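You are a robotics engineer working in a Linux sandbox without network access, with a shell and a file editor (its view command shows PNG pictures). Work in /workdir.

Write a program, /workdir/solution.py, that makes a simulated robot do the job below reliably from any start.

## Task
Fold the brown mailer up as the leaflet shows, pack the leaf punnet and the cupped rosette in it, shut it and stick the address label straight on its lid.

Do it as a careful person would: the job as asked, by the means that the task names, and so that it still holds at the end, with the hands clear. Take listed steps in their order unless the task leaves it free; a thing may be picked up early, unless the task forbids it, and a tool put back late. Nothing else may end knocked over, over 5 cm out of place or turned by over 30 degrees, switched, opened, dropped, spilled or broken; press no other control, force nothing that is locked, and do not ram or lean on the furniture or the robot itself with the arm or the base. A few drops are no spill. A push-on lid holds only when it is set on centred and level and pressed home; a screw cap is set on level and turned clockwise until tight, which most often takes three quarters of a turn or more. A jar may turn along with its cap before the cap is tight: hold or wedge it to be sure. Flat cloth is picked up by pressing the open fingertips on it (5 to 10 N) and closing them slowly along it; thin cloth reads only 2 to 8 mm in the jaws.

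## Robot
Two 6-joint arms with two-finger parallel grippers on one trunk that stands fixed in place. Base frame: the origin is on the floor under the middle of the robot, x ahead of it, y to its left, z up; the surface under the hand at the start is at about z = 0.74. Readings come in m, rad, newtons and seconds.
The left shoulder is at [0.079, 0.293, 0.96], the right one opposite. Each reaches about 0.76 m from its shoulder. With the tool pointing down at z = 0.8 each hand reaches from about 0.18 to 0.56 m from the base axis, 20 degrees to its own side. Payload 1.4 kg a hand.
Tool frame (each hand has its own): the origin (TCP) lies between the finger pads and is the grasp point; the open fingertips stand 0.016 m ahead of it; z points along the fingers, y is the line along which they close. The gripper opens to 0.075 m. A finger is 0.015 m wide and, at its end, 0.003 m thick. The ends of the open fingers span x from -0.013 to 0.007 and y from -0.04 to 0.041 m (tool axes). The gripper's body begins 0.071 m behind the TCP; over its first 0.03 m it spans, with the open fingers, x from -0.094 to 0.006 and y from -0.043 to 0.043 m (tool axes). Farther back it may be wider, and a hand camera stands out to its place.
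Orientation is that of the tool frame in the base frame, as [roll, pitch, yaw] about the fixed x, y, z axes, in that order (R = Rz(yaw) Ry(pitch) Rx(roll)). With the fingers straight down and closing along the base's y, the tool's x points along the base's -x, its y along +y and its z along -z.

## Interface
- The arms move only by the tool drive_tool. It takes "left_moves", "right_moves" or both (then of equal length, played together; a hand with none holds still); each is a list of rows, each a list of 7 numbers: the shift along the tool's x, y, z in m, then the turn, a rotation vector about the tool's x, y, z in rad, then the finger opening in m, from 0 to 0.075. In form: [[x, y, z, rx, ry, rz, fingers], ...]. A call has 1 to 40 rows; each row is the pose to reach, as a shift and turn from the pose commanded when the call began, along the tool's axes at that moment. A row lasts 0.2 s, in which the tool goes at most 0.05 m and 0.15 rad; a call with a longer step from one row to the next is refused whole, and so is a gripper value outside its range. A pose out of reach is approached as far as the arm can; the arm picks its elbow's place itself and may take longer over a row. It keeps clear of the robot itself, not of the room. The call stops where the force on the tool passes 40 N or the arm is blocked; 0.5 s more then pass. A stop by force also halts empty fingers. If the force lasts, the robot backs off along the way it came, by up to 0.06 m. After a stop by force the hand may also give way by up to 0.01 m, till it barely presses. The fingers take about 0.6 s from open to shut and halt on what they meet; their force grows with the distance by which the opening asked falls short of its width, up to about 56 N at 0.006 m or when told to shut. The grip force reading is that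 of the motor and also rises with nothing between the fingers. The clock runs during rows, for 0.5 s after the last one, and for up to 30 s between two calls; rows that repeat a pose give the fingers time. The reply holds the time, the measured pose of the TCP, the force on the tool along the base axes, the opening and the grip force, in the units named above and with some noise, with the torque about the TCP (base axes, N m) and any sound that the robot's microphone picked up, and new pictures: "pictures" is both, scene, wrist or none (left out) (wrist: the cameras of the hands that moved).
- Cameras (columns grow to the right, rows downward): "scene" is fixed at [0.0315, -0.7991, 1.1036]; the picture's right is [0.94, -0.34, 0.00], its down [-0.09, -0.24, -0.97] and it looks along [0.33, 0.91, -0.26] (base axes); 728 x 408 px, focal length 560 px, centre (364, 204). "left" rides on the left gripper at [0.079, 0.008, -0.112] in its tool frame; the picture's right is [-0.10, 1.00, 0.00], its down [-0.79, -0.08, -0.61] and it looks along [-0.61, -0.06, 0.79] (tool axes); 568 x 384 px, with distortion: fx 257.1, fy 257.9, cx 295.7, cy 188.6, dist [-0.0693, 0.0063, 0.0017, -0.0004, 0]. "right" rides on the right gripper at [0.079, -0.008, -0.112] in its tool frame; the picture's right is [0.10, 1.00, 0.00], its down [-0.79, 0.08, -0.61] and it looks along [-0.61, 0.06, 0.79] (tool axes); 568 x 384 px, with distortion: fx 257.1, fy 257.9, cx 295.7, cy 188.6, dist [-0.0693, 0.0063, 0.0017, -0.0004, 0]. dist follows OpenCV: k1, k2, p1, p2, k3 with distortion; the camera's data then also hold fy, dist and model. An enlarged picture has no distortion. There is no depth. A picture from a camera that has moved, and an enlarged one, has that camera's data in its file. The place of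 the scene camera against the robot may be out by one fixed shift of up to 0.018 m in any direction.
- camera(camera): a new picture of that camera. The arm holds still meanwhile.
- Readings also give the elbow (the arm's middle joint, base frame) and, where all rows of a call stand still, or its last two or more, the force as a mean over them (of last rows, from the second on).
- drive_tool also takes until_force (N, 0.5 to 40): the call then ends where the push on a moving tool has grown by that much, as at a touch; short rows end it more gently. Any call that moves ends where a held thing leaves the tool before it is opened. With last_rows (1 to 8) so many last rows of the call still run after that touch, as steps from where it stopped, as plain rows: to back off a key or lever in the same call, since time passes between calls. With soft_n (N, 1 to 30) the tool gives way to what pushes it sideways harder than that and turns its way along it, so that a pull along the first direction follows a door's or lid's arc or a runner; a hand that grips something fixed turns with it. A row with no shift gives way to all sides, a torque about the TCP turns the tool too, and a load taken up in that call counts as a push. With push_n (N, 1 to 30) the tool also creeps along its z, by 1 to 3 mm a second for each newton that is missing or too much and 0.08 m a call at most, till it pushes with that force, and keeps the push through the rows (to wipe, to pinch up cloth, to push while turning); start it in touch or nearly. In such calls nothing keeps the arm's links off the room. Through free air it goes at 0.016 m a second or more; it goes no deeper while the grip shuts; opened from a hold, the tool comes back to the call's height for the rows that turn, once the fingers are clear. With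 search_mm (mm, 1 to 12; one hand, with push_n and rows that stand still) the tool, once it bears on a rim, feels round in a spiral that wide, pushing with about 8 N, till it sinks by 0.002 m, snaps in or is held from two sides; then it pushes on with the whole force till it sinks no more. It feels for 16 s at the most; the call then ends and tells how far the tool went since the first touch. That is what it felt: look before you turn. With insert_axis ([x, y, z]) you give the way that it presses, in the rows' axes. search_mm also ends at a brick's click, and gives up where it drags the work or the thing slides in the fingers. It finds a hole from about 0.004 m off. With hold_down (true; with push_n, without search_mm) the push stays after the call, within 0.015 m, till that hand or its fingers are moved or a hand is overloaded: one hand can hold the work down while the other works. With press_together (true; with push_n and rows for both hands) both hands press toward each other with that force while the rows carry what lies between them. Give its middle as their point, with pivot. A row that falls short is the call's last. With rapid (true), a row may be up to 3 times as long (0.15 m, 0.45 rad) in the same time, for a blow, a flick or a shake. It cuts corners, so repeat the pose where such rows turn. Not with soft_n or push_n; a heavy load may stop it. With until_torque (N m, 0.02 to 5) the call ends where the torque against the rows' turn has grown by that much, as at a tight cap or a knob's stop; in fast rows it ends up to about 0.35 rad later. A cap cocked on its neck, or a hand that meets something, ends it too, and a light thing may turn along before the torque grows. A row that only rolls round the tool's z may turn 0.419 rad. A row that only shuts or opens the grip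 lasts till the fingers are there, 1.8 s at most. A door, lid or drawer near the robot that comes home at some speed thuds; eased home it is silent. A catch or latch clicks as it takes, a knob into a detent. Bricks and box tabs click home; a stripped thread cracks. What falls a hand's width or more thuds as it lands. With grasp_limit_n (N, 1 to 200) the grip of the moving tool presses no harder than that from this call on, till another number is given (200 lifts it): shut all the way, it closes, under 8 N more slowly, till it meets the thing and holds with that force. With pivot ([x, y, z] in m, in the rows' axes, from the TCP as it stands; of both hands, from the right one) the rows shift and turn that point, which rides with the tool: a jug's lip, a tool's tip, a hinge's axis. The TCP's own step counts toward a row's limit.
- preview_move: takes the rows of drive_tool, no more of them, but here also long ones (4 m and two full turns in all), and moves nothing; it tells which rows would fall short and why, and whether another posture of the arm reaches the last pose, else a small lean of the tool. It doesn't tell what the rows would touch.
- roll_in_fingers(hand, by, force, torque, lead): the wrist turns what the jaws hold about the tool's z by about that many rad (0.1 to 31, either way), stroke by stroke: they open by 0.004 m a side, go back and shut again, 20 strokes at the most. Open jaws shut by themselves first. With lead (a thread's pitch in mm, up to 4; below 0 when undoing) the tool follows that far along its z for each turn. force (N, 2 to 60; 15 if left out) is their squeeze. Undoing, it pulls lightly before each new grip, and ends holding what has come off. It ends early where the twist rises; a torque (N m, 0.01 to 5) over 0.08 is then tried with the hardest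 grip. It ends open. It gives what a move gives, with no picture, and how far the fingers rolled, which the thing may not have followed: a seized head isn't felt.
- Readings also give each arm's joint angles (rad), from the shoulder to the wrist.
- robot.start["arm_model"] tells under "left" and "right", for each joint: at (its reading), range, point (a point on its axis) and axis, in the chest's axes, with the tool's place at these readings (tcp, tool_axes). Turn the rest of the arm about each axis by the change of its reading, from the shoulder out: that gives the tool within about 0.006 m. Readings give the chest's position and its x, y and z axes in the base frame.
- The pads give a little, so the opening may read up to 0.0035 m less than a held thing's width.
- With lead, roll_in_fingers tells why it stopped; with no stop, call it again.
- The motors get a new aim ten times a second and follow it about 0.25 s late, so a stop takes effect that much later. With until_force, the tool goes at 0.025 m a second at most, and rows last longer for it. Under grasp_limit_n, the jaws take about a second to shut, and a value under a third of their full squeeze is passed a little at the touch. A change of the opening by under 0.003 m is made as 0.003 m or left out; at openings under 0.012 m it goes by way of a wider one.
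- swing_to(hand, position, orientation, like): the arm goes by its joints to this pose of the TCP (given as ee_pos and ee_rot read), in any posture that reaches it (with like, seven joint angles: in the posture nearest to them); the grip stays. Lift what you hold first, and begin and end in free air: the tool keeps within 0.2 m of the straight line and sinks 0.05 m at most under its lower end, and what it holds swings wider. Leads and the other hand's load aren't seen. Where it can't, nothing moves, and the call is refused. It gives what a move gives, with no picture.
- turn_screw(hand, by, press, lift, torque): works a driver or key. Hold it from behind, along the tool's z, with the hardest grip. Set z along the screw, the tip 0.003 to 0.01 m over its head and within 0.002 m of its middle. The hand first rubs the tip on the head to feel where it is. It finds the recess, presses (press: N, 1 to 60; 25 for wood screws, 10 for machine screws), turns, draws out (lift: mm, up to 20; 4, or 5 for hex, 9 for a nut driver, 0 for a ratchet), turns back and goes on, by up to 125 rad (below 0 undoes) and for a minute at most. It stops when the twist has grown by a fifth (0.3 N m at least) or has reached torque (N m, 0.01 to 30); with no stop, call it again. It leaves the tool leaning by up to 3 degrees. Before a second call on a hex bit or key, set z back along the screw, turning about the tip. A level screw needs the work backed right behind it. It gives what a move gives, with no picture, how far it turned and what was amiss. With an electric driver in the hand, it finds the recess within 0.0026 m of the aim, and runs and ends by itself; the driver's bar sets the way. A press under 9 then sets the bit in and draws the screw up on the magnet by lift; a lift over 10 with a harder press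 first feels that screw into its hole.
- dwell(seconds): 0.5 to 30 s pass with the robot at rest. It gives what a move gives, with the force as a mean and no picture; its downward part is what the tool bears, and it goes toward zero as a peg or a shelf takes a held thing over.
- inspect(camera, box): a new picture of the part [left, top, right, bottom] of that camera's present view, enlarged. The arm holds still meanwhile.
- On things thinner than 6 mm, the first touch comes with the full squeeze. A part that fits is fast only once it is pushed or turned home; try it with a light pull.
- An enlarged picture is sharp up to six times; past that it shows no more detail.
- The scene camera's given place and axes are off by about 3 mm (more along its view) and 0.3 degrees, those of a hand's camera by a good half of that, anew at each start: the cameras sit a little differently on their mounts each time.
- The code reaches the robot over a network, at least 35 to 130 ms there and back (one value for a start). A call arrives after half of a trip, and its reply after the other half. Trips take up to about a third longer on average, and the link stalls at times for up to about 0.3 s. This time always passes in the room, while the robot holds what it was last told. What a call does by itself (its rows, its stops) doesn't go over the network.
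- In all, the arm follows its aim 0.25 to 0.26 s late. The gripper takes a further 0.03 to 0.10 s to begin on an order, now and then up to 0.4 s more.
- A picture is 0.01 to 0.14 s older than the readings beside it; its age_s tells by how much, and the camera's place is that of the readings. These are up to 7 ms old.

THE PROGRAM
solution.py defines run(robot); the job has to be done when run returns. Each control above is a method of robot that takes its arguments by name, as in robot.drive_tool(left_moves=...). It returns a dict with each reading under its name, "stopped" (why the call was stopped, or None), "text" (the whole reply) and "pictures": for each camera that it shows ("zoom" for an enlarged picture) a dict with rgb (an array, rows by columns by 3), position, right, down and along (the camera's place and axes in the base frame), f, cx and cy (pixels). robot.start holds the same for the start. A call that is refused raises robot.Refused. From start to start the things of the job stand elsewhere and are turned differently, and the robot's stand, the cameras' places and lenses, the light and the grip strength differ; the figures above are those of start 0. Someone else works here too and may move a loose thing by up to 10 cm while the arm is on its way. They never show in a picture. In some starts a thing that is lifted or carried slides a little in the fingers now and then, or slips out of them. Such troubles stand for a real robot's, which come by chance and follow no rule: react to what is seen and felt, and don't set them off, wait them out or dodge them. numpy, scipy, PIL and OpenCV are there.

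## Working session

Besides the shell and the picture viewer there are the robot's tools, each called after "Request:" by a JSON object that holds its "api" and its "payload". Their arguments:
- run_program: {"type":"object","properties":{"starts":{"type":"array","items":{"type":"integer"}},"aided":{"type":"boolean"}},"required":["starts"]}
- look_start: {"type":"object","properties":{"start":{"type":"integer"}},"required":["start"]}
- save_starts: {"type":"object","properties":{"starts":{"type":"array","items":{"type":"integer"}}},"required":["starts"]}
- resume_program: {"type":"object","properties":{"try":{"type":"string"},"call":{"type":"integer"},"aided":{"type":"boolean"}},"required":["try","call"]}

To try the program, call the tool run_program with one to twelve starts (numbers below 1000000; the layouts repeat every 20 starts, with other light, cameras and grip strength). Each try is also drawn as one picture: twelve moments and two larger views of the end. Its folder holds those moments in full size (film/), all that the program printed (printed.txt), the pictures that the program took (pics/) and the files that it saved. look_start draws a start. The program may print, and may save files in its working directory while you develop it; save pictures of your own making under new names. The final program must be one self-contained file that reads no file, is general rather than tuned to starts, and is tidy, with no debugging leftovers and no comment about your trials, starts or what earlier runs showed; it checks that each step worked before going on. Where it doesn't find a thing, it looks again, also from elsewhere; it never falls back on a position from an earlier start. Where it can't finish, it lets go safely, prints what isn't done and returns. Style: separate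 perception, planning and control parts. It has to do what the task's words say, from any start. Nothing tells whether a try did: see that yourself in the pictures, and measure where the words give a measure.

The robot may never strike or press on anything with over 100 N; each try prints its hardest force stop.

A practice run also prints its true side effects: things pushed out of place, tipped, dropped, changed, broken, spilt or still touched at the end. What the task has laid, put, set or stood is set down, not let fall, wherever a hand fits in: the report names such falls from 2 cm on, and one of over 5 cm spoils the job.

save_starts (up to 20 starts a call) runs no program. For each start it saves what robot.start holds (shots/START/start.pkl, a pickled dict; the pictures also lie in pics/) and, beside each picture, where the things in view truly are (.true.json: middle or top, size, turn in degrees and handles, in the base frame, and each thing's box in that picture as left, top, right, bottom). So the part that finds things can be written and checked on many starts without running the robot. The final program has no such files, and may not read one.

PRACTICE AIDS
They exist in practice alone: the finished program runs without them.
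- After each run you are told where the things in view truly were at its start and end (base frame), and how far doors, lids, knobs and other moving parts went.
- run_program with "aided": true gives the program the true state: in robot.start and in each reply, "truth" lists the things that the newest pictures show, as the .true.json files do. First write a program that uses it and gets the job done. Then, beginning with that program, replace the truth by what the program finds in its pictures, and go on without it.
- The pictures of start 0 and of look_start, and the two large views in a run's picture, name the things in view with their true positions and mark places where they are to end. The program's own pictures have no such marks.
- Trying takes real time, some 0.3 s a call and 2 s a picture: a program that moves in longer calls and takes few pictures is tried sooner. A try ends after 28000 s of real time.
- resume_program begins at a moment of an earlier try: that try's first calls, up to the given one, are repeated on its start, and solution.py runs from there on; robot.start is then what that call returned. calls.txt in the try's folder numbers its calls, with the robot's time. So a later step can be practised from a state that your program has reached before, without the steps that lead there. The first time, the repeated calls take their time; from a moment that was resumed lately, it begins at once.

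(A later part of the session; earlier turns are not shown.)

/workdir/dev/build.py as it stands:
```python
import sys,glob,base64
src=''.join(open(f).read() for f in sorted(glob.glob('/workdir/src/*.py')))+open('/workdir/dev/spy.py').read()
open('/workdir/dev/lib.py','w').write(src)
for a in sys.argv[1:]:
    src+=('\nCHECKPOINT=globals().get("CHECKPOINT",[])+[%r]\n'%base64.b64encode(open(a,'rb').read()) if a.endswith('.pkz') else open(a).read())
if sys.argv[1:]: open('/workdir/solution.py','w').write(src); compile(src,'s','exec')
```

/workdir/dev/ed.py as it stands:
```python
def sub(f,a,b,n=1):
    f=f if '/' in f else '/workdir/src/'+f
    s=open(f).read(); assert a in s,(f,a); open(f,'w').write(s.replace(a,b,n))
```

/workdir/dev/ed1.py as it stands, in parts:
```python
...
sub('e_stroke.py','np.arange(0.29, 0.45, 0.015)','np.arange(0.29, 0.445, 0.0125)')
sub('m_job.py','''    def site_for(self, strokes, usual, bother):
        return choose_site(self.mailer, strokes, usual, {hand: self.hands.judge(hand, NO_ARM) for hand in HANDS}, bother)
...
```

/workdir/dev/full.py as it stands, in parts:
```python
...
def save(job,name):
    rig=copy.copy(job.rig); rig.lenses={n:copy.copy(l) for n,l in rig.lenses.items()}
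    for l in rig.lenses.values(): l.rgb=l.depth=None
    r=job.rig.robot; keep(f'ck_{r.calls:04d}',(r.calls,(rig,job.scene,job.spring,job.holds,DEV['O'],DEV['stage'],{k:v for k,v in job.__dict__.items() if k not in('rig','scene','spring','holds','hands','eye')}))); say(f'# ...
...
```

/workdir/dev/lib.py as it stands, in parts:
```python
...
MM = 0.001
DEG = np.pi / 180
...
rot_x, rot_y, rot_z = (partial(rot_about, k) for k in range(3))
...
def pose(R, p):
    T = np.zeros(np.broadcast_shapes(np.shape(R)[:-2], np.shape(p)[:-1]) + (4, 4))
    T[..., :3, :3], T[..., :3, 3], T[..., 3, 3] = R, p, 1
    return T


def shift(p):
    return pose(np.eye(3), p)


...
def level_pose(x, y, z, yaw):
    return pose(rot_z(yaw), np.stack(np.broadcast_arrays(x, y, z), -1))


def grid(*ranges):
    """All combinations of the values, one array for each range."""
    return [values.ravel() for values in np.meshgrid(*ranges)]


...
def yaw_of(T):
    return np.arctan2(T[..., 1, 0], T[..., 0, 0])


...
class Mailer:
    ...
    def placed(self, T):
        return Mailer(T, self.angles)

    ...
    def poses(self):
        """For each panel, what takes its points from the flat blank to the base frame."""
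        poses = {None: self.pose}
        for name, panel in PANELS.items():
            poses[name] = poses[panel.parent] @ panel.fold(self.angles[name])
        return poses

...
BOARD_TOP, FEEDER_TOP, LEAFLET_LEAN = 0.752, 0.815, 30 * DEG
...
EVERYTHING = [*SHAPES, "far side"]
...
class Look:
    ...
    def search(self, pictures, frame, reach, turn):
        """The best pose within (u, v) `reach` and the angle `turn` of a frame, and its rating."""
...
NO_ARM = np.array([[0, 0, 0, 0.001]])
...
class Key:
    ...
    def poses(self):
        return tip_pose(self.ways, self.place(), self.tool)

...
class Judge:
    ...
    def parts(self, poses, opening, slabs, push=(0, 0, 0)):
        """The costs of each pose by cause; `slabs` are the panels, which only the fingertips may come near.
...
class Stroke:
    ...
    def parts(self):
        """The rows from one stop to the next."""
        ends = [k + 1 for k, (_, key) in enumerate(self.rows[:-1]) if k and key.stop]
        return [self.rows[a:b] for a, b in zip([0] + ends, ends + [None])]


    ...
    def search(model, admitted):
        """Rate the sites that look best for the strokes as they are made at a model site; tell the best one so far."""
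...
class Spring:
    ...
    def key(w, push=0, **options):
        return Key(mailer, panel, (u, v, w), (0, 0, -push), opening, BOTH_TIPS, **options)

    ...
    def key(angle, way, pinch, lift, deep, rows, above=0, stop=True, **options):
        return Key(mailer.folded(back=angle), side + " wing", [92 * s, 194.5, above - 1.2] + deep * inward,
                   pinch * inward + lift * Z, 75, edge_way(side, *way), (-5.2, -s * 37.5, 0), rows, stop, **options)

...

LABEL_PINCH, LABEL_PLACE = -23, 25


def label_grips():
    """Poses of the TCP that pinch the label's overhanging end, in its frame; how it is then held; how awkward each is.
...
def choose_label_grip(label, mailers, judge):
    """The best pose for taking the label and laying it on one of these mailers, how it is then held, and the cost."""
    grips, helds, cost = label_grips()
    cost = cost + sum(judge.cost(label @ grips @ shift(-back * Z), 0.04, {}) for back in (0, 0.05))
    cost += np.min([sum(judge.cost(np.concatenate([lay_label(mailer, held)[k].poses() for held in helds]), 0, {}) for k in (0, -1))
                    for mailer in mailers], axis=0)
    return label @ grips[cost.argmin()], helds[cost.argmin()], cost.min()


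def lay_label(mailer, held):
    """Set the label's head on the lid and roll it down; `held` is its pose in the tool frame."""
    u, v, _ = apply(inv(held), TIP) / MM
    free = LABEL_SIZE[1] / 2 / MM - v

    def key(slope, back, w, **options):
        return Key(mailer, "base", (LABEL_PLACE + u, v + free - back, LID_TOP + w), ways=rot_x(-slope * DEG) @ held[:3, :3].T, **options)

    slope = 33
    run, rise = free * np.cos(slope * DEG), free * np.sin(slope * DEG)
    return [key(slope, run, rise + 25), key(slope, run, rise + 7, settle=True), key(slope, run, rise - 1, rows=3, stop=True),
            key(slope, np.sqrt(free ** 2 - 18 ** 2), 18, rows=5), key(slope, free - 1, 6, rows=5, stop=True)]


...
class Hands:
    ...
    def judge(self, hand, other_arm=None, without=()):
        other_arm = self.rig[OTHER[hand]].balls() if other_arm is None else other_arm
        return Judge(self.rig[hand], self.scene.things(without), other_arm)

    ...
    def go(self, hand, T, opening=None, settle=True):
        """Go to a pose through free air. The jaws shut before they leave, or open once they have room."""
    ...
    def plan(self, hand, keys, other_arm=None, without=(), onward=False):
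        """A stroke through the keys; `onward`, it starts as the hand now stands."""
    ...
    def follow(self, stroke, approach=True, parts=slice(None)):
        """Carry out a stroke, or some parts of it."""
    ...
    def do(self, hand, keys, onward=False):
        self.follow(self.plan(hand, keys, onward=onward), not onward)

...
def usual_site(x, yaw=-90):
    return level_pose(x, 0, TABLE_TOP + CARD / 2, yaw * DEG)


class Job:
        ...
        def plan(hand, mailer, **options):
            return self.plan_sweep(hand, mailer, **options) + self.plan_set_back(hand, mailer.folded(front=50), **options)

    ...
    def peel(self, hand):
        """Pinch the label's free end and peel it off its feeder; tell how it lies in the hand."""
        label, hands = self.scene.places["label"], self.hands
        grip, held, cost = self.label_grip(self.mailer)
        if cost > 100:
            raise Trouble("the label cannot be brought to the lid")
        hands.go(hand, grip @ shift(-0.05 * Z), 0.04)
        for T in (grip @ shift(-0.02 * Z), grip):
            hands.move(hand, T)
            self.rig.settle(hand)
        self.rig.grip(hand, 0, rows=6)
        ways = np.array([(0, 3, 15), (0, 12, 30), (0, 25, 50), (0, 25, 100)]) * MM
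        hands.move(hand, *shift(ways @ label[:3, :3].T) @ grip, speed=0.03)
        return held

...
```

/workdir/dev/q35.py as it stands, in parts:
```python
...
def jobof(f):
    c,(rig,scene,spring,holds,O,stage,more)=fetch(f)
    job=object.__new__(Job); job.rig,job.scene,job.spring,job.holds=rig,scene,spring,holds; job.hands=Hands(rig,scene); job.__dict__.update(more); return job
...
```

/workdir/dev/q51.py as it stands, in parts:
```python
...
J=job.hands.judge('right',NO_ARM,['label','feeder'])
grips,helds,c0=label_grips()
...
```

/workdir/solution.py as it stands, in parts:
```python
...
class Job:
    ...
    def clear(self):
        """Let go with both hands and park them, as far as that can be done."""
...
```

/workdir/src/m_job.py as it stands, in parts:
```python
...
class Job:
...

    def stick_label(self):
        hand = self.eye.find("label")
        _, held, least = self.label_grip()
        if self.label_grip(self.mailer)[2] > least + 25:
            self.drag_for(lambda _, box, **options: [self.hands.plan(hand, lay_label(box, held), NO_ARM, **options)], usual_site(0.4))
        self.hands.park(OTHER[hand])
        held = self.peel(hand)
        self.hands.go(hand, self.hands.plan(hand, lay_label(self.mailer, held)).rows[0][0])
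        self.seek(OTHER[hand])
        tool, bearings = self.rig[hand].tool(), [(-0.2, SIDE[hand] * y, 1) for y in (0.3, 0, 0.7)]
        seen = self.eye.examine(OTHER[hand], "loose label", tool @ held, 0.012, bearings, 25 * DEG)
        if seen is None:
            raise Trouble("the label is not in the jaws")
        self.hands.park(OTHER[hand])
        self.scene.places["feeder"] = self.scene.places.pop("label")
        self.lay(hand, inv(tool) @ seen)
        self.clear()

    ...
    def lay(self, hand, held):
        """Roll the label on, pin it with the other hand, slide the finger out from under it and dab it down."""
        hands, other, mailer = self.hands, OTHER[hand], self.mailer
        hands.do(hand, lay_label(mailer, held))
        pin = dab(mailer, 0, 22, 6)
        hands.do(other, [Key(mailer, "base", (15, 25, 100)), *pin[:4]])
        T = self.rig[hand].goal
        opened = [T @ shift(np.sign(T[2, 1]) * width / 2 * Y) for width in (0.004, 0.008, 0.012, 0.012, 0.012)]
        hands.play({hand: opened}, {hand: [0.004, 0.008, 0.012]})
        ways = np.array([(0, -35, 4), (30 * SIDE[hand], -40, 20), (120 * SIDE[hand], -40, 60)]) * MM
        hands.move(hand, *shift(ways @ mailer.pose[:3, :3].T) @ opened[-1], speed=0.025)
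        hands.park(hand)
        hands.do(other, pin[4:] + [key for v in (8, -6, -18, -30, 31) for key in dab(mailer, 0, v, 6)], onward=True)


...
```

```bash
cd /workdir/dev; cat >> q51.py <<'EOF'
print('----')
for s,l,r in((20,35,0),(10,35,0),(0,35,0),(0,45,0),(10,45,0),(20,45,0),(30,45,0),(30,55,0),(-30,35,180),(-30,45,180)):
  i=np.flatnonzero((sk==s)&(le==l)&(ro==r))[0]
  for op in(0.04,0.05,0.06):
    print(s,l,r,op,[{k:round(float(v[0]),1) for k,v in J.parts((L@grips[i]@shift(-b*Z))[None],op,{}).items() if v[0]>0.5} for b in(0,0.025,0.05)])
EOF
python3 q51.py | sed -n '/----/,$p'; grep -n "TRUNK\|PLINTH" ../src/b_body.py; grep -n "def arm_balls" -B22 -A16 ../src/b_body.py
```

```text
----
20 35 0 0.04 [{'plinth': 4.1}, {'plinth': 105.0}, {'plinth': 1.3}]
20 35 0 0.05 [{'plinth': 4.1}, {'plinth': 109.4}, {'plinth': 3.4}]
20 35 0 0.06 [{'plinth': 4.1}, {'plinth': 115.1}, {'plinth': 106.6}]
10 35 0 0.04 [{'plinth': 109.7}, {'plinth': 106.9}, {'plinth': 2.0}]
10 35 0 0.05 [{'plinth': 109.7}, {'plinth': 111.3}, {'plinth': 104.8}]
10 35 0 0.06 [{'plinth': 109.7}, {'plinth': 117.1}, {'plinth': 108.5}]
0 35 0 0.04 [{'plinth': 114.1}, {'plinth': 109.0}, {'plinth': 2.4}]
0 35 0 0.05 [{'plinth': 116.3}, {'plinth': 114.2}, {'plinth': 105.3}]
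0 35 0 0.06 [{'plinth': 122.1}, {'plinth': 119.9}, {'plinth': 109.1}]
0 45 0 0.04 [{'plinth': 138.7}, {'plinth': 130.6}, {'plinth': 119.6}]
0 45 0 0.05 [{'plinth': 138.7}, {'plinth': 137.5}, {'plinth': 125.0}]
0 45 0 0.06 [{'plinth': 138.7}, {'plinth': 145.1}, {'plinth': 131.0}]
10 45 0 0.04 [{'plinth': 122.9}, {'plinth': 127.2}, {'plinth': 117.9, 'right shoulder': 107.9}]
10 45 0 0.05 [{'plinth': 122.9}, {'plinth': 133.6}, {'plinth': 123.2, 'right shoulder': 107.9}]
10 45 0 0.06 [{'plinth': 122.9}, {'plinth': 140.8}, {'plinth': 129.2, 'right shoulder': 107.9}]
20 45 0 0.04 [{'plinth': 114.5}, {'plinth': 117.6}, {'plinth': 117.4}]
20 45 0 0.05 [{'plinth': 114.5}, {'plinth': 122.9}, {'plinth': 122.7}]
20 45 0 0.06 [{'plinth': 114.5}, {'plinth': 128.9}, {'plinth': 128.6}]
30 45 0 0.04 [{'plinth': 110.4}, {'plinth': 112.5}, {'plinth': 116.6}]
30 45 0 0.05 [{'plinth': 110.4}, {'plinth': 116.8}, {'plinth': 122.4}]
30 45 0 0.06 [{'plinth': 110.4}, {'plinth': 121.8}, {'plinth': 128.1}]
30 55 0 0.04 [{'plinth': 126.0}, {'plinth': 142.6}, {'plinth': 141.0}]
30 55 0 0.05 [{'plinth': 126.0}, {'plinth': 142.6}, {'plinth': 149.4}]
30 55 0 0.06 [{'plinth': 126.0}, {'plinth': 142.6}, {'plinth': 159.5}]
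-30 35 180 0.04 [{}, {'right shoulder': 1.3}, {'right shoulder': 2.4}]
-30 35 180 0.05 [{}, {'right shoulder': 1.3}, {'right shoulder': 2.4}]
-30 35 180 0.06 [{}, {'right shoulder': 1.3}, {'right shoulder': 2.4}]
-30 45 180 0.04 [{'joints': 3.7, 'right shoulder': 119.5}, {'joints': 104.3}, {'joints': 104.0}]
-30 45 180 0.05 [{'joints': 3.7, 'right shoulder': 119.5}, {'joints': 104.3}, {'joints': 104.0}]
-30 45 180 0.06 [{'joints': 3.7, 'right shoulder': 119.5}, {'joints': 104.3}, {'joints': 104.0}]
116:PLINTH = (shift([0.0, 0.0, 0.82]), cuboid(0.36, 1.1, 0.1))
117:TRUNK = {"plinth": PLINTH, "mast": (shift([-0.067, 0.0, 1.4]), cuboid(0.11, 0.11, 1.1)),
18-    ball_row((-44, 0, -105, 33), (-44, 0, -166, 35), 3), ball_row((-82, 0, -98, 16), (-82, 0, -98, 16), 1)])
19-CAMERA_BALLS = {hand: np.vstack([ball_row((0, 0, -118, 9), (62, 6 * side, -120, 8), 5),
20-                                 ball_row((82, 8 * side, -120, 17), (82, 8 * side, -120, 17), 1)])
21-                for hand, side in (("left", 1), ("right", -1))}
22-WRIST_BALLS = np.vstack([ball_row((72, 0, 0, 40), (62, 0, 35, 40), 2), ball_row((0, 0, 74, 46), (30, 0, 60, 40), 2)])
23-FOREARM_BALLS = ball_row((-60, 0, 0, 42), (-60, 0, 245, 38), 6)
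24-UPPER_ARM_BALLS = ball_row((0, 0, 0, 50), (0, 0, 264, 50), 5)
25-RAIL_BALLS = ball_row((-12, -24, -66, 12), (-12, 24, -66, 12), 5)
26-ARM_FEET = np.vstack([ball_row((0, 0, -80, 55), (0, 0, -20, 60), 3) + [*SHOULDER[hand], 0] for hand in HANDS])
27-
28-
29-def hand_balls(hand, opening):
30-    """The gripper in its tool frame."""
31-    finger = FINGER_BALLS + [0, opening / 2, 0, 0]
32-    return np.vstack([finger, finger * [1, -1, 1, 1], PALM_BALLS, CAMERA_BALLS[hand]])
33-
34-
35-def moved_balls(T, balls):
36-    centres = apply(T, balls[:, :3])
37-    return np.concatenate([centres, np.broadcast_to(balls[:, 3:], centres.shape[:-1] + (1,))], -1)
38-
39-
40:def arm_balls(hand, q, opening):
41-    """Gripper, wrist, forearm and upper arm in the base frame."""
42-    points, directions, T = chain(hand, q)
43-    back, side = -directions[..., 4, :], directions[..., 3, :]
44-    wrist = pose(np.stack([back, side, np.cross(back, side)], -1), points[..., 4, :])
45-    forearm = pose(rot_z(q[..., 0]) @ rot_y(q[..., 1] + q[..., 2]), points[..., 2, :])
46-    upper_arm = pose(rot_z(q[..., 0]) @ rot_y(q[..., 1]), points[..., 1, :])
47-    return np.concatenate([moved_balls(T, hand_balls(hand, opening)), moved_balls(wrist, WRIST_BALLS),
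48-                           moved_balls(forearm, FOREARM_BALLS), moved_balls(upper_arm, UPPER_ARM_BALLS)], -2)
49-
50-
51-def gap_between(a, b):
52-    """The least distance between the balls `a` (or each of several such sets) and the balls `b`."""
53-    flat = a.reshape(-1, 4)
54-    gaps = np.concatenate([(cdist(flat[k:k + 500, :3], b[:, :3]) - b[:, 3]).min(1) for k in range(0, len(flat), 500)])
55-    return (gaps.reshape(a.shape[:-1]) - a[..., 3]).min(-1)
56-
```

```bash
cd /workdir/dev; python3 - <<'EOF'
from ed import sub
sub('j_label.py','LABEL_PINCH, LABEL_PLACE = -23, 25\n','LABEL_PINCH, LABEL_PLACE, LABEL_JAWS = -23, 25, 0.056\nASKEW = level_pose(0, 0, 0, np.array([-7, 7]) * DEG)\n')
sub('j_label.py','''    """The best pose for taking the label and laying it on one of these mailers, how it is then held, and the cost."""
    grips, helds, cost = label_grips()
    cost = cost + sum(judge.cost(label @ grips @ shift(-back * Z), 0.04, {}) for back in (0, 0.05))
    cost += np.min([sum(judge.cost(np.concatenate([lay_label(mailer, held)[k].poses() for held in helds]), 0, {}) for k in (0, -1))
                    for mailer in mailers], axis=0)
''','''    """The best pose for taking the label and laying it, even if a little askew, on one of these mailers; how it is held; the cost."""
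    def laying(mailer, turn, k):
        return judge.cost(np.concatenate([lay_label(mailer, held @ turn)[k].poses() for held in helds]), 0, {})

    grips, helds, cost = label_grips()
    cost = cost + 2 * np.max([judge.cost(label @ grips @ shift(-back * Z), LABEL_JAWS, {}) for back in (0, 0.025, 0.05)], axis=0)
    cost += np.min([sum(laying(mailer, turn, k) for turn in ASKEW for k in (0, -1)) / 2 for mailer in mailers], axis=0)
''')
sub('j_label.py','''def lay_label(mailer, held):''','''def lay_label(mailer, held, slope=33):''')
sub('j_label.py','''    def key(slope, back, w, **options):''','''    def key(back, w, **options):''')
sub('j_label.py','''    slope = 33
    run, rise = free * np.cos(slope * DEG), free * np.sin(slope * DEG)
    return [key(slope, run, rise + 25), key(slope, run, rise + 7, settle=True), key(slope, run, rise - 1, rows=3, stop=True),
            key(slope, np.sqrt(free ** 2 - 18 ** 2), 18, rows=5), key(slope, free - 1, 6, rows=5, stop=True)]''','''    run, rise = free * np.cos(slope * DEG), free * np.sin(slope * DEG)
    return [key(run, rise + 25), key(run, rise + 7, settle=True), key(run, rise - 1, rows=3, stop=True),
            key(np.sqrt(free ** 2 - 18 ** 2), 18, rows=5), key(free - 1, 6, rows=5, stop=True)]''')
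sub('m_job.py','hands.go(hand, grip @ shift(-0.05 * Z), 0.04)','hands.go(hand, grip @ shift(-0.05 * Z), LABEL_JAWS)')
EOF
python3 build.py; grep -n "def level_pose" -A5 ../src/a_geom.py; ls ../shots | head -30; cat > q52.py <<'EOF'
exec(open('/workdir/dev/q35.py').read().split("if __name__=='__main__':\n  for")[0])
import lib
job=jobof('/workdir/runs/123_start67/ck_0878.pkz')
M=job.mailer
grips,helds,c0=label_grips()
sk,le,ro=grid(np.arange(-30,31,5),np.arange(35,61,5),(0,180))
i=np.flatnonzero((sk==-30)&(le==35)&(ro==180))[0]
for e in (-14,-7,0,7,14):
    print(e,['%.1f'%job.hands.plan('right',lay_label(M,helds[i]@pose(rot_z(e*DEG),np.zeros(3)),s),NO_ARM).cost for s in (33,42,51)])
seen={}
for d in sorted(glob.glob('/workdir/runs/*_start*')):
    try: t=open(d+'/dev.txt').read()
    except: continue
    m=re.search(r'look label \S+ r=0.[345]\d \((\S+) (\S+) (\S+)\)',t)
    if m: seen[int(d.split('start')[1])%20]=level_pose(int(m[1])*MM,int(m[2])*MM,FEEDER_TOP,int(m[3])*DEG)
J=job.hands.judge('right',NO_ARM,EVERYTHING)
boxes=[M.placed(usual_site(0.39,yaw)) for yaw in (-100,-90,-80)]
for n,L in sorted(seen.items()):
    out=[]
    for op in (0.04,0.056):
        lib.LABEL_JAWS=op; globals()['LABEL_JAWS']=op
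        G,h,c=choose_label_grip(L,boxes,J); i=np.abs(L@grips-G).sum((1,2)).argmin(); out.append((int(sk[i]),int(le[i]),int(ro[i]),round(float(c),1)))
    print(n,(L[:2,3]*1000).round(),round(yaw_of(L)/DEG),out,flush=True)
EOF
time python3 q52.py
```

```text
77:def level_pose(x, y, z, yaw):
78-    return pose(rot_z(yaw), np.stack(np.broadcast_arrays(x, y, z), -1))
79-
80-
81-def grid(*ranges):
82-    """All combinations of the values, one array for each range."""
0
1
10
11
12
13
14
15
16
17
18
19
2
3
4
5
6
7
8
9
-14 ['1.9', '0.9', '0.7']
-7 ['3.1', '0.9', '0.7']
0 ['4.5', '1.0', '0.7']
7 ['7.9', '1.0', '0.8']
14 ['39.7', '6.8', '1.7']
0 [ 338. -345.] -89 [(20, 40, 0, 11.7), (20, 40, 0, 11.7)]
1 [ 411. -428.] -107 [(-5, 45, 180, 4.3), (-5, 45, 180, 4.3)]
2 [ 485. -246.] -119 [(0, 60, 180, 1.0), (0, 60, 180, 1.0)]
3 [ 468. -358.] -100 [(0, 50, 180, 1.9), (0, 50, 180, 1.9)]
4 [ 342. -487.] -78 [(10, 50, 0, 6.5), (10, 50, 0, 6.5)]
5 [ 359. -379.] -97 [(25, 50, 0, 8.4), (25, 50, 0, 8.4)]
6 [ 341. -382.] -117 [(-15, 50, 180, 5.1), (-15, 50, 180, 5.1)]
7 [ 297. -485.] -105 [(-30, 35, 180, 22.9), (-30, 35, 180, 22.9)]
8 [ 365. -314.] -89 [(25, 45, 0, 10.0), (25, 45, 0, 10.0)]
9 [ 316. -347.] -124 [(-5, 40, 180, 7.7), (-5, 40, 180, 7.7)]
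10 [ 412. -342.] -92 [(15, 50, 0, 5.7), (15, 50, 0, 5.7)]
11 [ 372. -175.] -118 [(0, 60, 180, 1.0), (0, 60, 180, 1.0)]
12 [ 331. -415.] -72 [(10, 45, 0, 7.0), (10, 45, 0, 7.0)]
13 [ 429. -255.] -119 [(0, 60, 180, 1.0), (0, 60, 180, 1.0)]
14 [ 320. -284.] -123 [(0, 40, 180, 5.9), (0, 40, 180, 5.9)]
15 [ 440. -359.] -126 [(0, 60, 180, 1.0), (0, 60, 180, 1.0)]
16 [ 332. -425.] -81 [(15, 45, 0, 7.1), (15, 45, 0, 7.2)]
17 [ 441. -324.] -116 [(0, 60, 180, 1.0), (0, 60, 180, 1.0)]
18 [ 298. -259.] -101 [(-15, 35, 180, 20.5), (-15, 35, 180, 23.4)]
19 [ 411. -413.] -115 [(-10, 50, 180, 2.8), (-10, 50, 180, 2.8)]
real	0m23.365s
user	0m23.160s
sys	0m0.449s
```

```bash
cd /workdir/dev; python3 - <<'EOF'
from ed import sub
sub('m_job.py','''        self.hands.go(hand, self.hands.plan(hand, lay_label(self.mailer, held)).rows[0][0])''','''        self.hands.go(hand, self.plan_lay(hand, held).rows[0][0])''')
sub('m_job.py','''        hands.do(hand, lay_label(mailer, held))
''','''        hands.follow(self.plan_lay(hand, held))
''')
sub('m_job.py','''    def stick_label(self):''','''    def plan_lay(self, hand, held):
        """The stroke that lays the label on, with a steeper hand where room is short."""
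        strokes = [self.hands.plan(hand, lay_label(self.mailer, held, slope)) for slope in (33, 42, 51)]
        return strokes[np.argmin([stroke.cost + 12 * k for k, stroke in enumerate(strokes)])]

    def stick_label(self):''')
EOF
python3 build.py; cat dry.sh; time ./dry.sh 7 2; tail -5 /tmp/fake7.txt /tmp/fake2.txt | cut -c1-200
```

```text
#!/bin/bash
# dry runs: prints only the bad lines
cd /workdir/dev
printf '%s\n' "$@" | xargs -P2 -I{} sh -c 'OMP_NUM_THREADS=1 OPENBLAS_NUM_THREADS=1 python3 fake.py {} > /tmp/fake{}.txt 2>&1'
for n in "$@"; do echo "== $n: $(grep -E '^done|^FAILED' /tmp/fake$n.txt) $(tail -1 /tmp/fake$n.txt)"; grep -E "TROUBLE|cost ([3-9][0-9]|[0-9]{3,})\." /tmp/fake$n.txt | cut -c1-150 | head -5; done
== 7: done sticking the label on #395 end real 311 t=1272
== 2: done sticking the label on #379 end real 240 t=1221
real	5m12.405s
user	9m5.748s
sys	0m3.461s
tail: option used in invalid context -- 5
```

```bash
cd /workdir; sed -n 150,270p src/g_folds.py; cat dev/full.py dev/r0.py
```

```text
    ways = ways[ways[:, 0, 2] * s < -0.45]
    taken = Mailer(mailer.pose @ shift([0, (v + 49) * MM, 0]), mailer.angles).folded(front=90)
    u, opening = (38, 36) if mailer.angles[side + " outer"] > 1 else (48, 56)
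    return [Key(mailer, "base", (s * (u + 20), v, 83), opening=opening, ways=ways),
            Key(mailer, "base", (s * u, v, 33), opening=opening, ways=ways, rigid=True, rows=8),
            Key(taken, "base", (s * u, -49, 33), ways=ways, rigid=True, rows=8, later_push=HOLD_FORCE)]


def back_is_free(mailer):
    """Whether no side stands yet, which would brace the back wall."""
    return all(mailer.degrees(side + " outer") < 78 for side in HANDS)


def nudge_back(mailer, side):
    """Stand the back wall up square: where it sags, the shoulder of its ear keeps the side's ridge from going down."""
    s, start = SIDE[side], mailer.degrees("back")

    def key(angle, u, v, w, push=0, **options):
        return Key(mailer.folded(back=angle), "back", (s * u, v, w), (0, 0, push), **options)

    return [key(start, 100, 175, -30), key(start, 68, 142, -10, settle=True), key(97, 68, 142, -3, 2, rows=6),
            key(97, 68, 142, -3, 2, rows=2, wait=4), key(88, 68, 142, -10, rows=5), key(88, 100, 175, -30)]


def fold_ear(mailer, side, wall, top):
    """Push an ear far round with one finger while the other backs its wall, so that it springs back square.

    A free wall tips over unless the ear is pushed near its end.
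    """
    name, s, t = f"{side} {wall} ear", SIDE[side], 1 if wall == "back" else -1
    start = mailer.angles[name] / DEG
    ways = np.array([rot_z(s * t * skew * DEG) @ rot_y(s * by * DEG) @ rot_z((1 - s * t) * np.pi / 2) @ DOWN
                     for skew in range(-6, 31, 6) for by in range(6, 55, 3)])

    def key(angle, radius, height, opening, w=-2, push=0, **options):
        return Key(mailer.folded(**{name: angle}), name, (s * (80 + radius), t * (49 + height), w), (0, 0, push),
                   opening, ways, (0, -s * opening / 2, 0), **options)

    radii, openings = (30, 30, 30, 30, 28), (38, 38, 38, 35, 33)
    if wall == "back" and back_is_free(mailer):
        radii, openings = (37, 39, 38, 35, 31), (38, 38, 38, 39, 36)
    sweep = [key(*stage, push=2) for stage in zip((0, 28, 50, 75, 100), radii, (14, 19, 24, 27, 29), openings) if stage[0] > start - 1]
    gap = 2 + 24 * np.sin(top * DEG)
    return [key(start, 62, 50, 38, -14), key(start, max(radii[0], 32), 14, 38, -12, settle=True), *sweep,
            key(125, 26, 29, 26, push=2, rows=3, stop=True), key(top, 24, 28, gap, push=2, rows=5),
            key(top, 24, 28, gap, push=2, rows=2, wait=SETTING_TIME), key(125, 26, 27, 26, push=1, rows=5),
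            key(100, 28, 25, 34, -3), key(90, 30, 25, 38, -14), key(90, 30, 55, 38, -45)]


def side_key(mailer, side, angles, radius, v, w, push=0, drag=0, opening=0, **options):
    """A fingertip lies behind the inner wall; of open jaws it is the inner one."""
    s = SIDE[side]
    if opening:
        options |= {"ways": ASTRIDE, "tool": (0, s * opening / 2, 0)}
    folded = mailer.folded(**dict(zip(side_parts(side), angles)))
    return Key(folded, side + " inner", (s * (153.1 + radius), v, w), (s * drag, 0, push), opening, **options)


def curled(mailer, side):
    return mailer.degrees(side + " top") + mailer.degrees(side + " inner") > 28


def curl_flap(mailer, side):
    """Get a finger under the side flap, sweep it up past the wing and curl it inward, so that it stays ahead of the wing."""
    key, start = partial(side_key, mailer, side), max(mailer.degrees(side + " outer"), 8)
    return [key((start, 0, 0), 78, -34, -11), key((start, 0, 0), 50, -34, -9, stop=True),
            key((max(start, 35), 0, 0), 47, -20, -10, 1.5), key((max(start, 62), 0, 0), 38, -14, -4, 1.5),
            key((91, 0, 0), 28, -8, -3, 2, stop=True), key((91, 30, 0), 26, -8, -3, 2.5, rows=4),
            key((91, 60, 10), 29, -8, -3, 2.5, 1, rows=4), key((91, 85, 20), 32, -8, -3, 2.5, 1.5, rows=5),
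            key((91, 85, 20), 32, -8, -3, 2.5, 1.5, rows=2, wait=6), key((80, 60, 10), 32, -8, -3, rows=4),
            key(CURL, 32, -8, -8), key(CURL, 32, -20, -40)]


def roll_side(mailer, side):
    """Bring the jaws round a curled flap: the lower finger stands its outer wall up, and the upper one rolls in the rest."""
    s, key, start = SIDE[side], partial(side_key, mailer, side, shy=6), [mailer.degrees(name) for name in side_parts(side)]
    round_it = key((90, 85, 88), 44, -5, -1.5, opening=18, rows=5, stop=True, later_push=20)
    if sum(start) > 235:
        return [key(start, -20, -5, -14, opening=36), key(start, 40, -5, -14, opening=36), round_it]

    def outer(angles, tilt, opening, push=0, down=0, w=-2, **options):
        folded = mailer.folded(**dict(zip(side_parts(side), angles)))
        return Key(folded, side + " outer", (s * 131, -12, w), (-s * down, 0, push), opening, rot_y(s * tilt * DEG) @ ASTRIDE,
                   (0, -s * opening / 2, 0), shy=14, **options)

    lean = max(start[0], 30)
    outside = outer((lean, 0, 0), 52, 54)
    outside.point += outside.mailer.poses()[side + " outer"][:3, :3].T @ mailer.pose[:3, :3] @ [s * 0.06, 0, 0.01]
    outside.mailer = mailer.folded(**{side + " outer": lean})
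    return [outside, outer((lean, 55, 55), 52, 54, w=-6, rows=8), outer((max(lean, 72), 50, 45), 50, 54, 3, rows=4),
            outer((91, 45, 35), 45, 54, 4, rows=5, stop=True), outer((91, 55, 40), 22, 50, 4, 1.5, rows=5),
            outer((91, 65, 55), 0, 45, 3, 2, rows=5, stop=True), key((91, 72, 55), 45, -6, -3, 1, 2.5, 46, rows=4, stop=True),
            key((90, 75, 80), 45, -5, -3, 2, 0.5, 36, rows=5, stop=True), round_it]


def ear_works(mailer, side):
    """The strokes for those ears of a side that are not in yet."""
    return [fold_ear(mailer, side, wall, 148) for wall in WALLS if mailer.degrees(f"{side} {wall} ear") < EAR_LEAST]


def roll_works(mailer, side):
    """The strokes that a side still needs once its ears are in."""
    ears = [f"{side} {wall} ear" for wall in WALLS]
    mailer = mailer.folded(**{ear: max(mailer.degrees(ear), 90) for ear in ears})
    if not curled(mailer, side):
        return [curl_flap(mailer, side), *roll_works(mailer.folded(**dict(zip(side_parts(side), CURL))), side)]
    if back_is_free(mailer):
        return [nudge_back(mailer, side), roll_side(mailer.folded(back=88), side)]
    return [roll_side(mailer, side)]


def press_ridge(mailer, side, force):
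    """Leave the side wall and press its ridge home."""
    s = SIDE[side]

    def key(v, w, opening, push=0, **options):
        return Key(mailer, "base", (s * 80, v, w), (0, 0, -push), opening, ASTRIDE, **options)

    return [key(-5, 20, 30), key(-12, 80, 30, rows=6), key(-12, 80, 0, rows=4), key(-10, 65, 0, rows=4),
            key(-10, 65, 0, force, rows=4), key(-10, 65, 0, force, rows=3, stop=True), key(-10, 66, 0, rows=2),
            key(-25, 100, 0)]

import traceback,time as _time
USE_TRUTH=True; STOP_AFTER=None; DEV={'O':np.eye(4)}
TN={'label':'address label','board':'small brown potting board','punnet':'leaf punnet','rosette':'cupped rosette'}
def lean_pic(p):
    p=copy.copy(p); p.depth=p.depth.astype(np.float16); return p
def truly(robot,M):
    O=DEV['O']; t=true_mailer(robot.seen,M.placed(inv(O)@M.pose)); return t.placed(O@t.pose)
def differ(M,t,names):
    d=untwist(inv(t.pose)@M.pose); k={v:SHORT[n] for n,v in LONG.items()}
    a={k[n]:(M.angles[n]-t.angles[n])/DEG for n in names}
    bad=np.linalg.norm(d[:2])>.004 or abs(d[5])>2*DEG or any(abs(x)>(7 if n[1:] not in('t','i') else 14) for n,x in a.items())
    return bad,'%.1f %.1f %.1f %.1f° '%(*d[:3]*1000,d[5]/DEG)+' '.join(f'{n}{x:+.0f}' for n,x in a.items() if abs(x)>2.5)
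_best=best_fit
def best_fit(*a): DEV['tracker']=t=_best(*a); DEV['targs']=a; return t
def complete(rig,hand,M,names,most=2):
    r=rig.robot; tried=set()
    for n in names:
        for cam in (hand,'scene'):
            if most and n not in [LONG.get(k) for k in r.seen] and 'truth' in r.start:
                c=rig.camera(cam); at=c.project(apply(M.poses()[n],np.r_[CENTRE[n],0]*MM))
                if 0<at[0]<c.width and 0<at[1]<c.height:
                    at=np.clip(at,[50,34],[c.width-50,c.height-34]); r.inspect(camera=cam,box=[int(x) for x in (*(at-[50,34]),*(at+[50,34]))]); most-=1
def shown(M,r):
    seen={SHORT[n] for n in r.seen if n in SHORT}; return re.sub(r'(\w+)=',lambda m:m[1]+('=' if m[1] in seen else '?'),show(M))
_track=Eye.track
def track(s,hand,spreads,*a,**k):
    r=s.rig.robot; r.seen={}; err=None; DEV['tracker']=None
    try: _track(s,hand,spreads,*a,**k)
    except Trouble as e: err=e
    tr=DEV['tracker']
    if tr is None: raise err
    complete(s.rig,hand,tr.mailer,tr.loose)
    t=truly(r,tr.mailer) if r.seen else None
    bad,txt=differ(tr.mailer,t,[LONG[n] for n in r.seen if n in LONG]) if t else (False,'')
    say(f"  #{r.calls} track {hand[0]}{len(tr.maps)} s={tr.support():.2f}",shown(t,r) if t else show(tr.mailer),'|',txt,'BAD'*int(bad),err or '',goods(r,t) if t else '')
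    pics,*rest=DEV['targs']; keep(f'tr_{r.calls:04d}',([lean_pic(p) for p in pics],*rest,t,list(r.seen)))
    if t and USE_TRUTH and (bad or err): s.scene.mailer=t
    elif err: raise err
Eye.track=track
_search=Look.search
def search(s,pictures,frame,reach,turn):
    T,rating=_search(s,pictures,frame,reach,turn); r=DEV['robot']; n=next(k for k,v in LOOKS.items() if v is s); t=r.truth.get(TN.get(n.replace('loose ','')))
    e=' err %.1f %.1f %.1f°'%(*(T[:2,3]-apply(DEV['O'],t['centre'])[:2])*1000,wrap(yaw_of(T)-t['yaw']*DEG)/DEG) if t else ''
    say(f'  #{r.calls} look {n} {reach[0]:.2f} r={rating:.2f} (%.0f %.0f %.0f)'%(*T[:2,3]*1000,yaw_of(T)/DEG)+e)
    keep(f'lk_{r.calls:04d}',(n,[lean_pic(p) for p in pictures],frame,reach,turn,t,DEV['O'])); return T,rating
Look.search=search
_psc=Eye.place_scene_camera
def psc(s):
    r=s.rig.robot; _psc(s); M=s.scene.mailer
    if r.seen:
        DEV['O']=np.eye(4); DEV['O']=M.site()@inv(truly(r,M).site()); say(f'  #{r.calls} blank',show(M),'offset',(M.pose[:2,3]-apply(inv(DEV['O']),M.pose[:3,3])[:2])*1000,'%.1f°'%(yaw_of(DEV['O'])/DEG),len(s.sightings),len(s.blanks))
Eye.place_scene_camera=psc
_follow=Hands.follow
def follow(s,stroke,*a,**k):
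    if k.get('parts',slice(None)).start is None: say(f'  #{s.rig.robot.calls} {stroke.hand} stroke on {stroke.rows[-1][1].panel} cost %.1f'%stroke.cost,why(s,stroke) if stroke.cost>12 else '')
    _follow(s,stroke,*a,**k)
def why(s,S):
    J=s.judge(S.hand); worst={}
    for T,k in S.rows[::2]:
        for n,c in J.parts(T[None],k.span(),k.slabs(),k.strain()).items(): worst[n]=max(worst.get(n,0),c[0])
    return {n:round(float(c)) for n,c in worst.items() if c>2}
Hands.follow=follow
_site=Job.site_for
def site_for(s,*a):
    T,c=_site(s,*a); say('  site (%.0f %.0f %.0f) %.1f'%(*T[:2,3]*1000,yaw_of(T)/DEG,c)); return T,c
Job.site_for=site_for
def save(job,name):
    rig=copy.copy(job.rig); rig.lenses={n:copy.copy(l) for n,l in rig.lenses.items()}
    for l in rig.lenses.values(): l.rgb=l.depth=None
    r=job.rig.robot; keep(f'ck_{r.calls:04d}',(r.calls,(rig,job.scene,job.spring,job.holds,DEV['O'],DEV['stage'],{k:v for k,v in job.__dict__.items() if k not in('rig','scene','spring','holds','hands','eye')}))); say(f'#{r.calls} {name} t={job.rig.reply["time"]:.0f}')
def stepped(name):
    f=getattr(Job,name)
    def g(s,*a):
        save(s,name+' '+' '.join(x for x in a if isinstance(x,str)))
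        try: return f(s,*a)
        except Trouble as e: say('  TROUBLE',e); raise
    setattr(Job,name,g)
for _n in 'scoop lift_back sweep set_back set_ear curl roll put_in straighten_lid set_wing bend_flap tuck_flap stick_label fold_sides pack knock'.split(): stepped(_n)
_note=Spring.note
def note(s,name,top,rest): say('  spring %s top %.0f rest %.1f share %.3f'%(name,top,rest,rest/(top-9))); _note(s,name,top,rest)
Spring.note=note
def begin(robot):
    if 'CHECKPOINT' in globals():
        robot,rig,scene,spring,holds,DEV['O'],stage,*more=restore(robot)
        for l in rig.lenses.values(): l.depth=np.full((l.height,l.width),9,np.float32)
        rig.fixed_cameras=getattr(rig,'fixed_cameras',['scene'])
        job=object.__new__(Job); job.rig,job.scene,job.spring,job.holds=rig,scene,spring,holds; job.hands=Hands(rig,scene); job.eye=Eye(job.hands); job.latched=set(); job.site_cost=130; job.closer='left'; job.__dict__.update(*more)
    else: robot=Spy(robot); job=Job(robot); stage=None
    DEV['robot']=robot; DEV['stage']=stage; return job
def go_on(job):
    stages=job.stages(); names=list(stages); t0=_time.time()
    try:
        for n in names[names.index(DEV['stage']) if DEV['stage'] else 0:]:
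            DEV['stage']=n; stages[n]()
            if n==STOP_AFTER: break
        print('done',DEV['stage'])
    except Exception as e:
        print('FAILED in',DEV['stage'],repr(e)); say(traceback.format_exc()[-900:] if not isinstance(e,Trouble) else '')
    save(job,'end real %.0f'%(_time.time()-t0))
def run(robot): go_on(begin(robot))
WATCH=False
def spot(rig,M):
    r=rig.robot
    if DEV['stage'] in('folding the wings','shutting the lid') and TN['punnet'] not in r.seen and 'truth' in r.start:
        c=rig.camera('scene'); at=np.clip(c.project(apply(M.pose,[.028,0,.01])),[62,36],[c.width-62,c.height-36]); r.inspect(camera='scene',box=[int(x) for x in (*(at-[61,35]),*(at+[61,35]))])
def goods(r,t):
    P={n[0]:apply(inv(t.pose)@DEV['O'],r.seen[TN[n]]['centre'])*1000 for n in GOODS if TN[n] in r.seen}
    return ' '.join('%s(%.0f,%.0f,%.0f)'%(n,*p) for n,p in P.items() if abs(p[0])<90)
def follow2(s,stroke,approach=True,parts=slice(None),**o):
    if not WATCH: return follow(s,stroke,approach,parts=parts,**o)
    r=s.rig.robot; P=stroke.parts(); idx=list(range(len(P)))[parts]
    for j in idx:
        (follow if j==0 else _follow)(s,stroke,approach and j==idx[0],parts=slice(j or None,j+1),**o); k=P[j][-1][1]; a=s.rig[stroke.hand]
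        r.seen={}; complete(s.rig,stroke.hand,k.mailer,[k.panel if k.panel!='base' else 'front']); r.camera(camera=stroke.hand) if WATCH>2 else 0; r.camera(camera='scene') if WATCH>1 or not r.seen else 0; spot(s.rig,k.mailer); t=truly(r,k.mailer)
        f3=lambda v:'%.0f,%.0f,%.0f'%tuple(v*1000); say('     #%d'%r.calls,f3(apply(inv(t.poses()[k.panel])@a.tool(),k.tool)),'/',f3(k.point),'lag',f3(a.lag()@t.pose[:3,:3]),'w%.0f'%(a.width*1000),shown(t,r),goods(r,t))
Hands.follow=follow2

_flat=Job.flatten
def flat(s,side):
    a=s.mailer.pose[:3,3]; c=s.rig.robot.calls
    try: _flat(s,side)
    finally: say('  flat w%.1f moved %.1f calls %d'%(s.rig[side].width*1000,(s.mailer.pose[:3,3]-a)@s.mailer.pose[:3,0]*1000,s.rig.robot.calls-c))
Job.flatten=flat
_bring=Job.bring
def bring(s,hand,site,*a):
    say('  #%d bring %s (%.0f %.0f %.0f)'%(s.rig.robot.calls,hand,*site[:2,3]*1000,yaw_of(site)/DEG)); _bring(s,hand,site,*a)
Job.bring=bring
USE_TRUTH=False; WATCH=0
```

```bash
cd /workdir/dev; python3 - <<'EOF'
s=open('full.py').read()
s=s.replace("""if not isinstance(e,Trouble) else '')
""","""if not isinstance(e,Trouble) else '')
        save(job,'giveup'); job.clear()
""")
open('full.py','w').write(s)
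EOF
rm -rf ../src_old23; cp -r ../src ../src_old23; python3 build.py full.py r0.py; python3 -c "import ast;ast.parse(open('/workdir/solution.py').read())"; grep -c CHECKPOINT ../solution.py; wc ../solution.py
```

```text
2
  3391  20560 176007 ../solution.py
```

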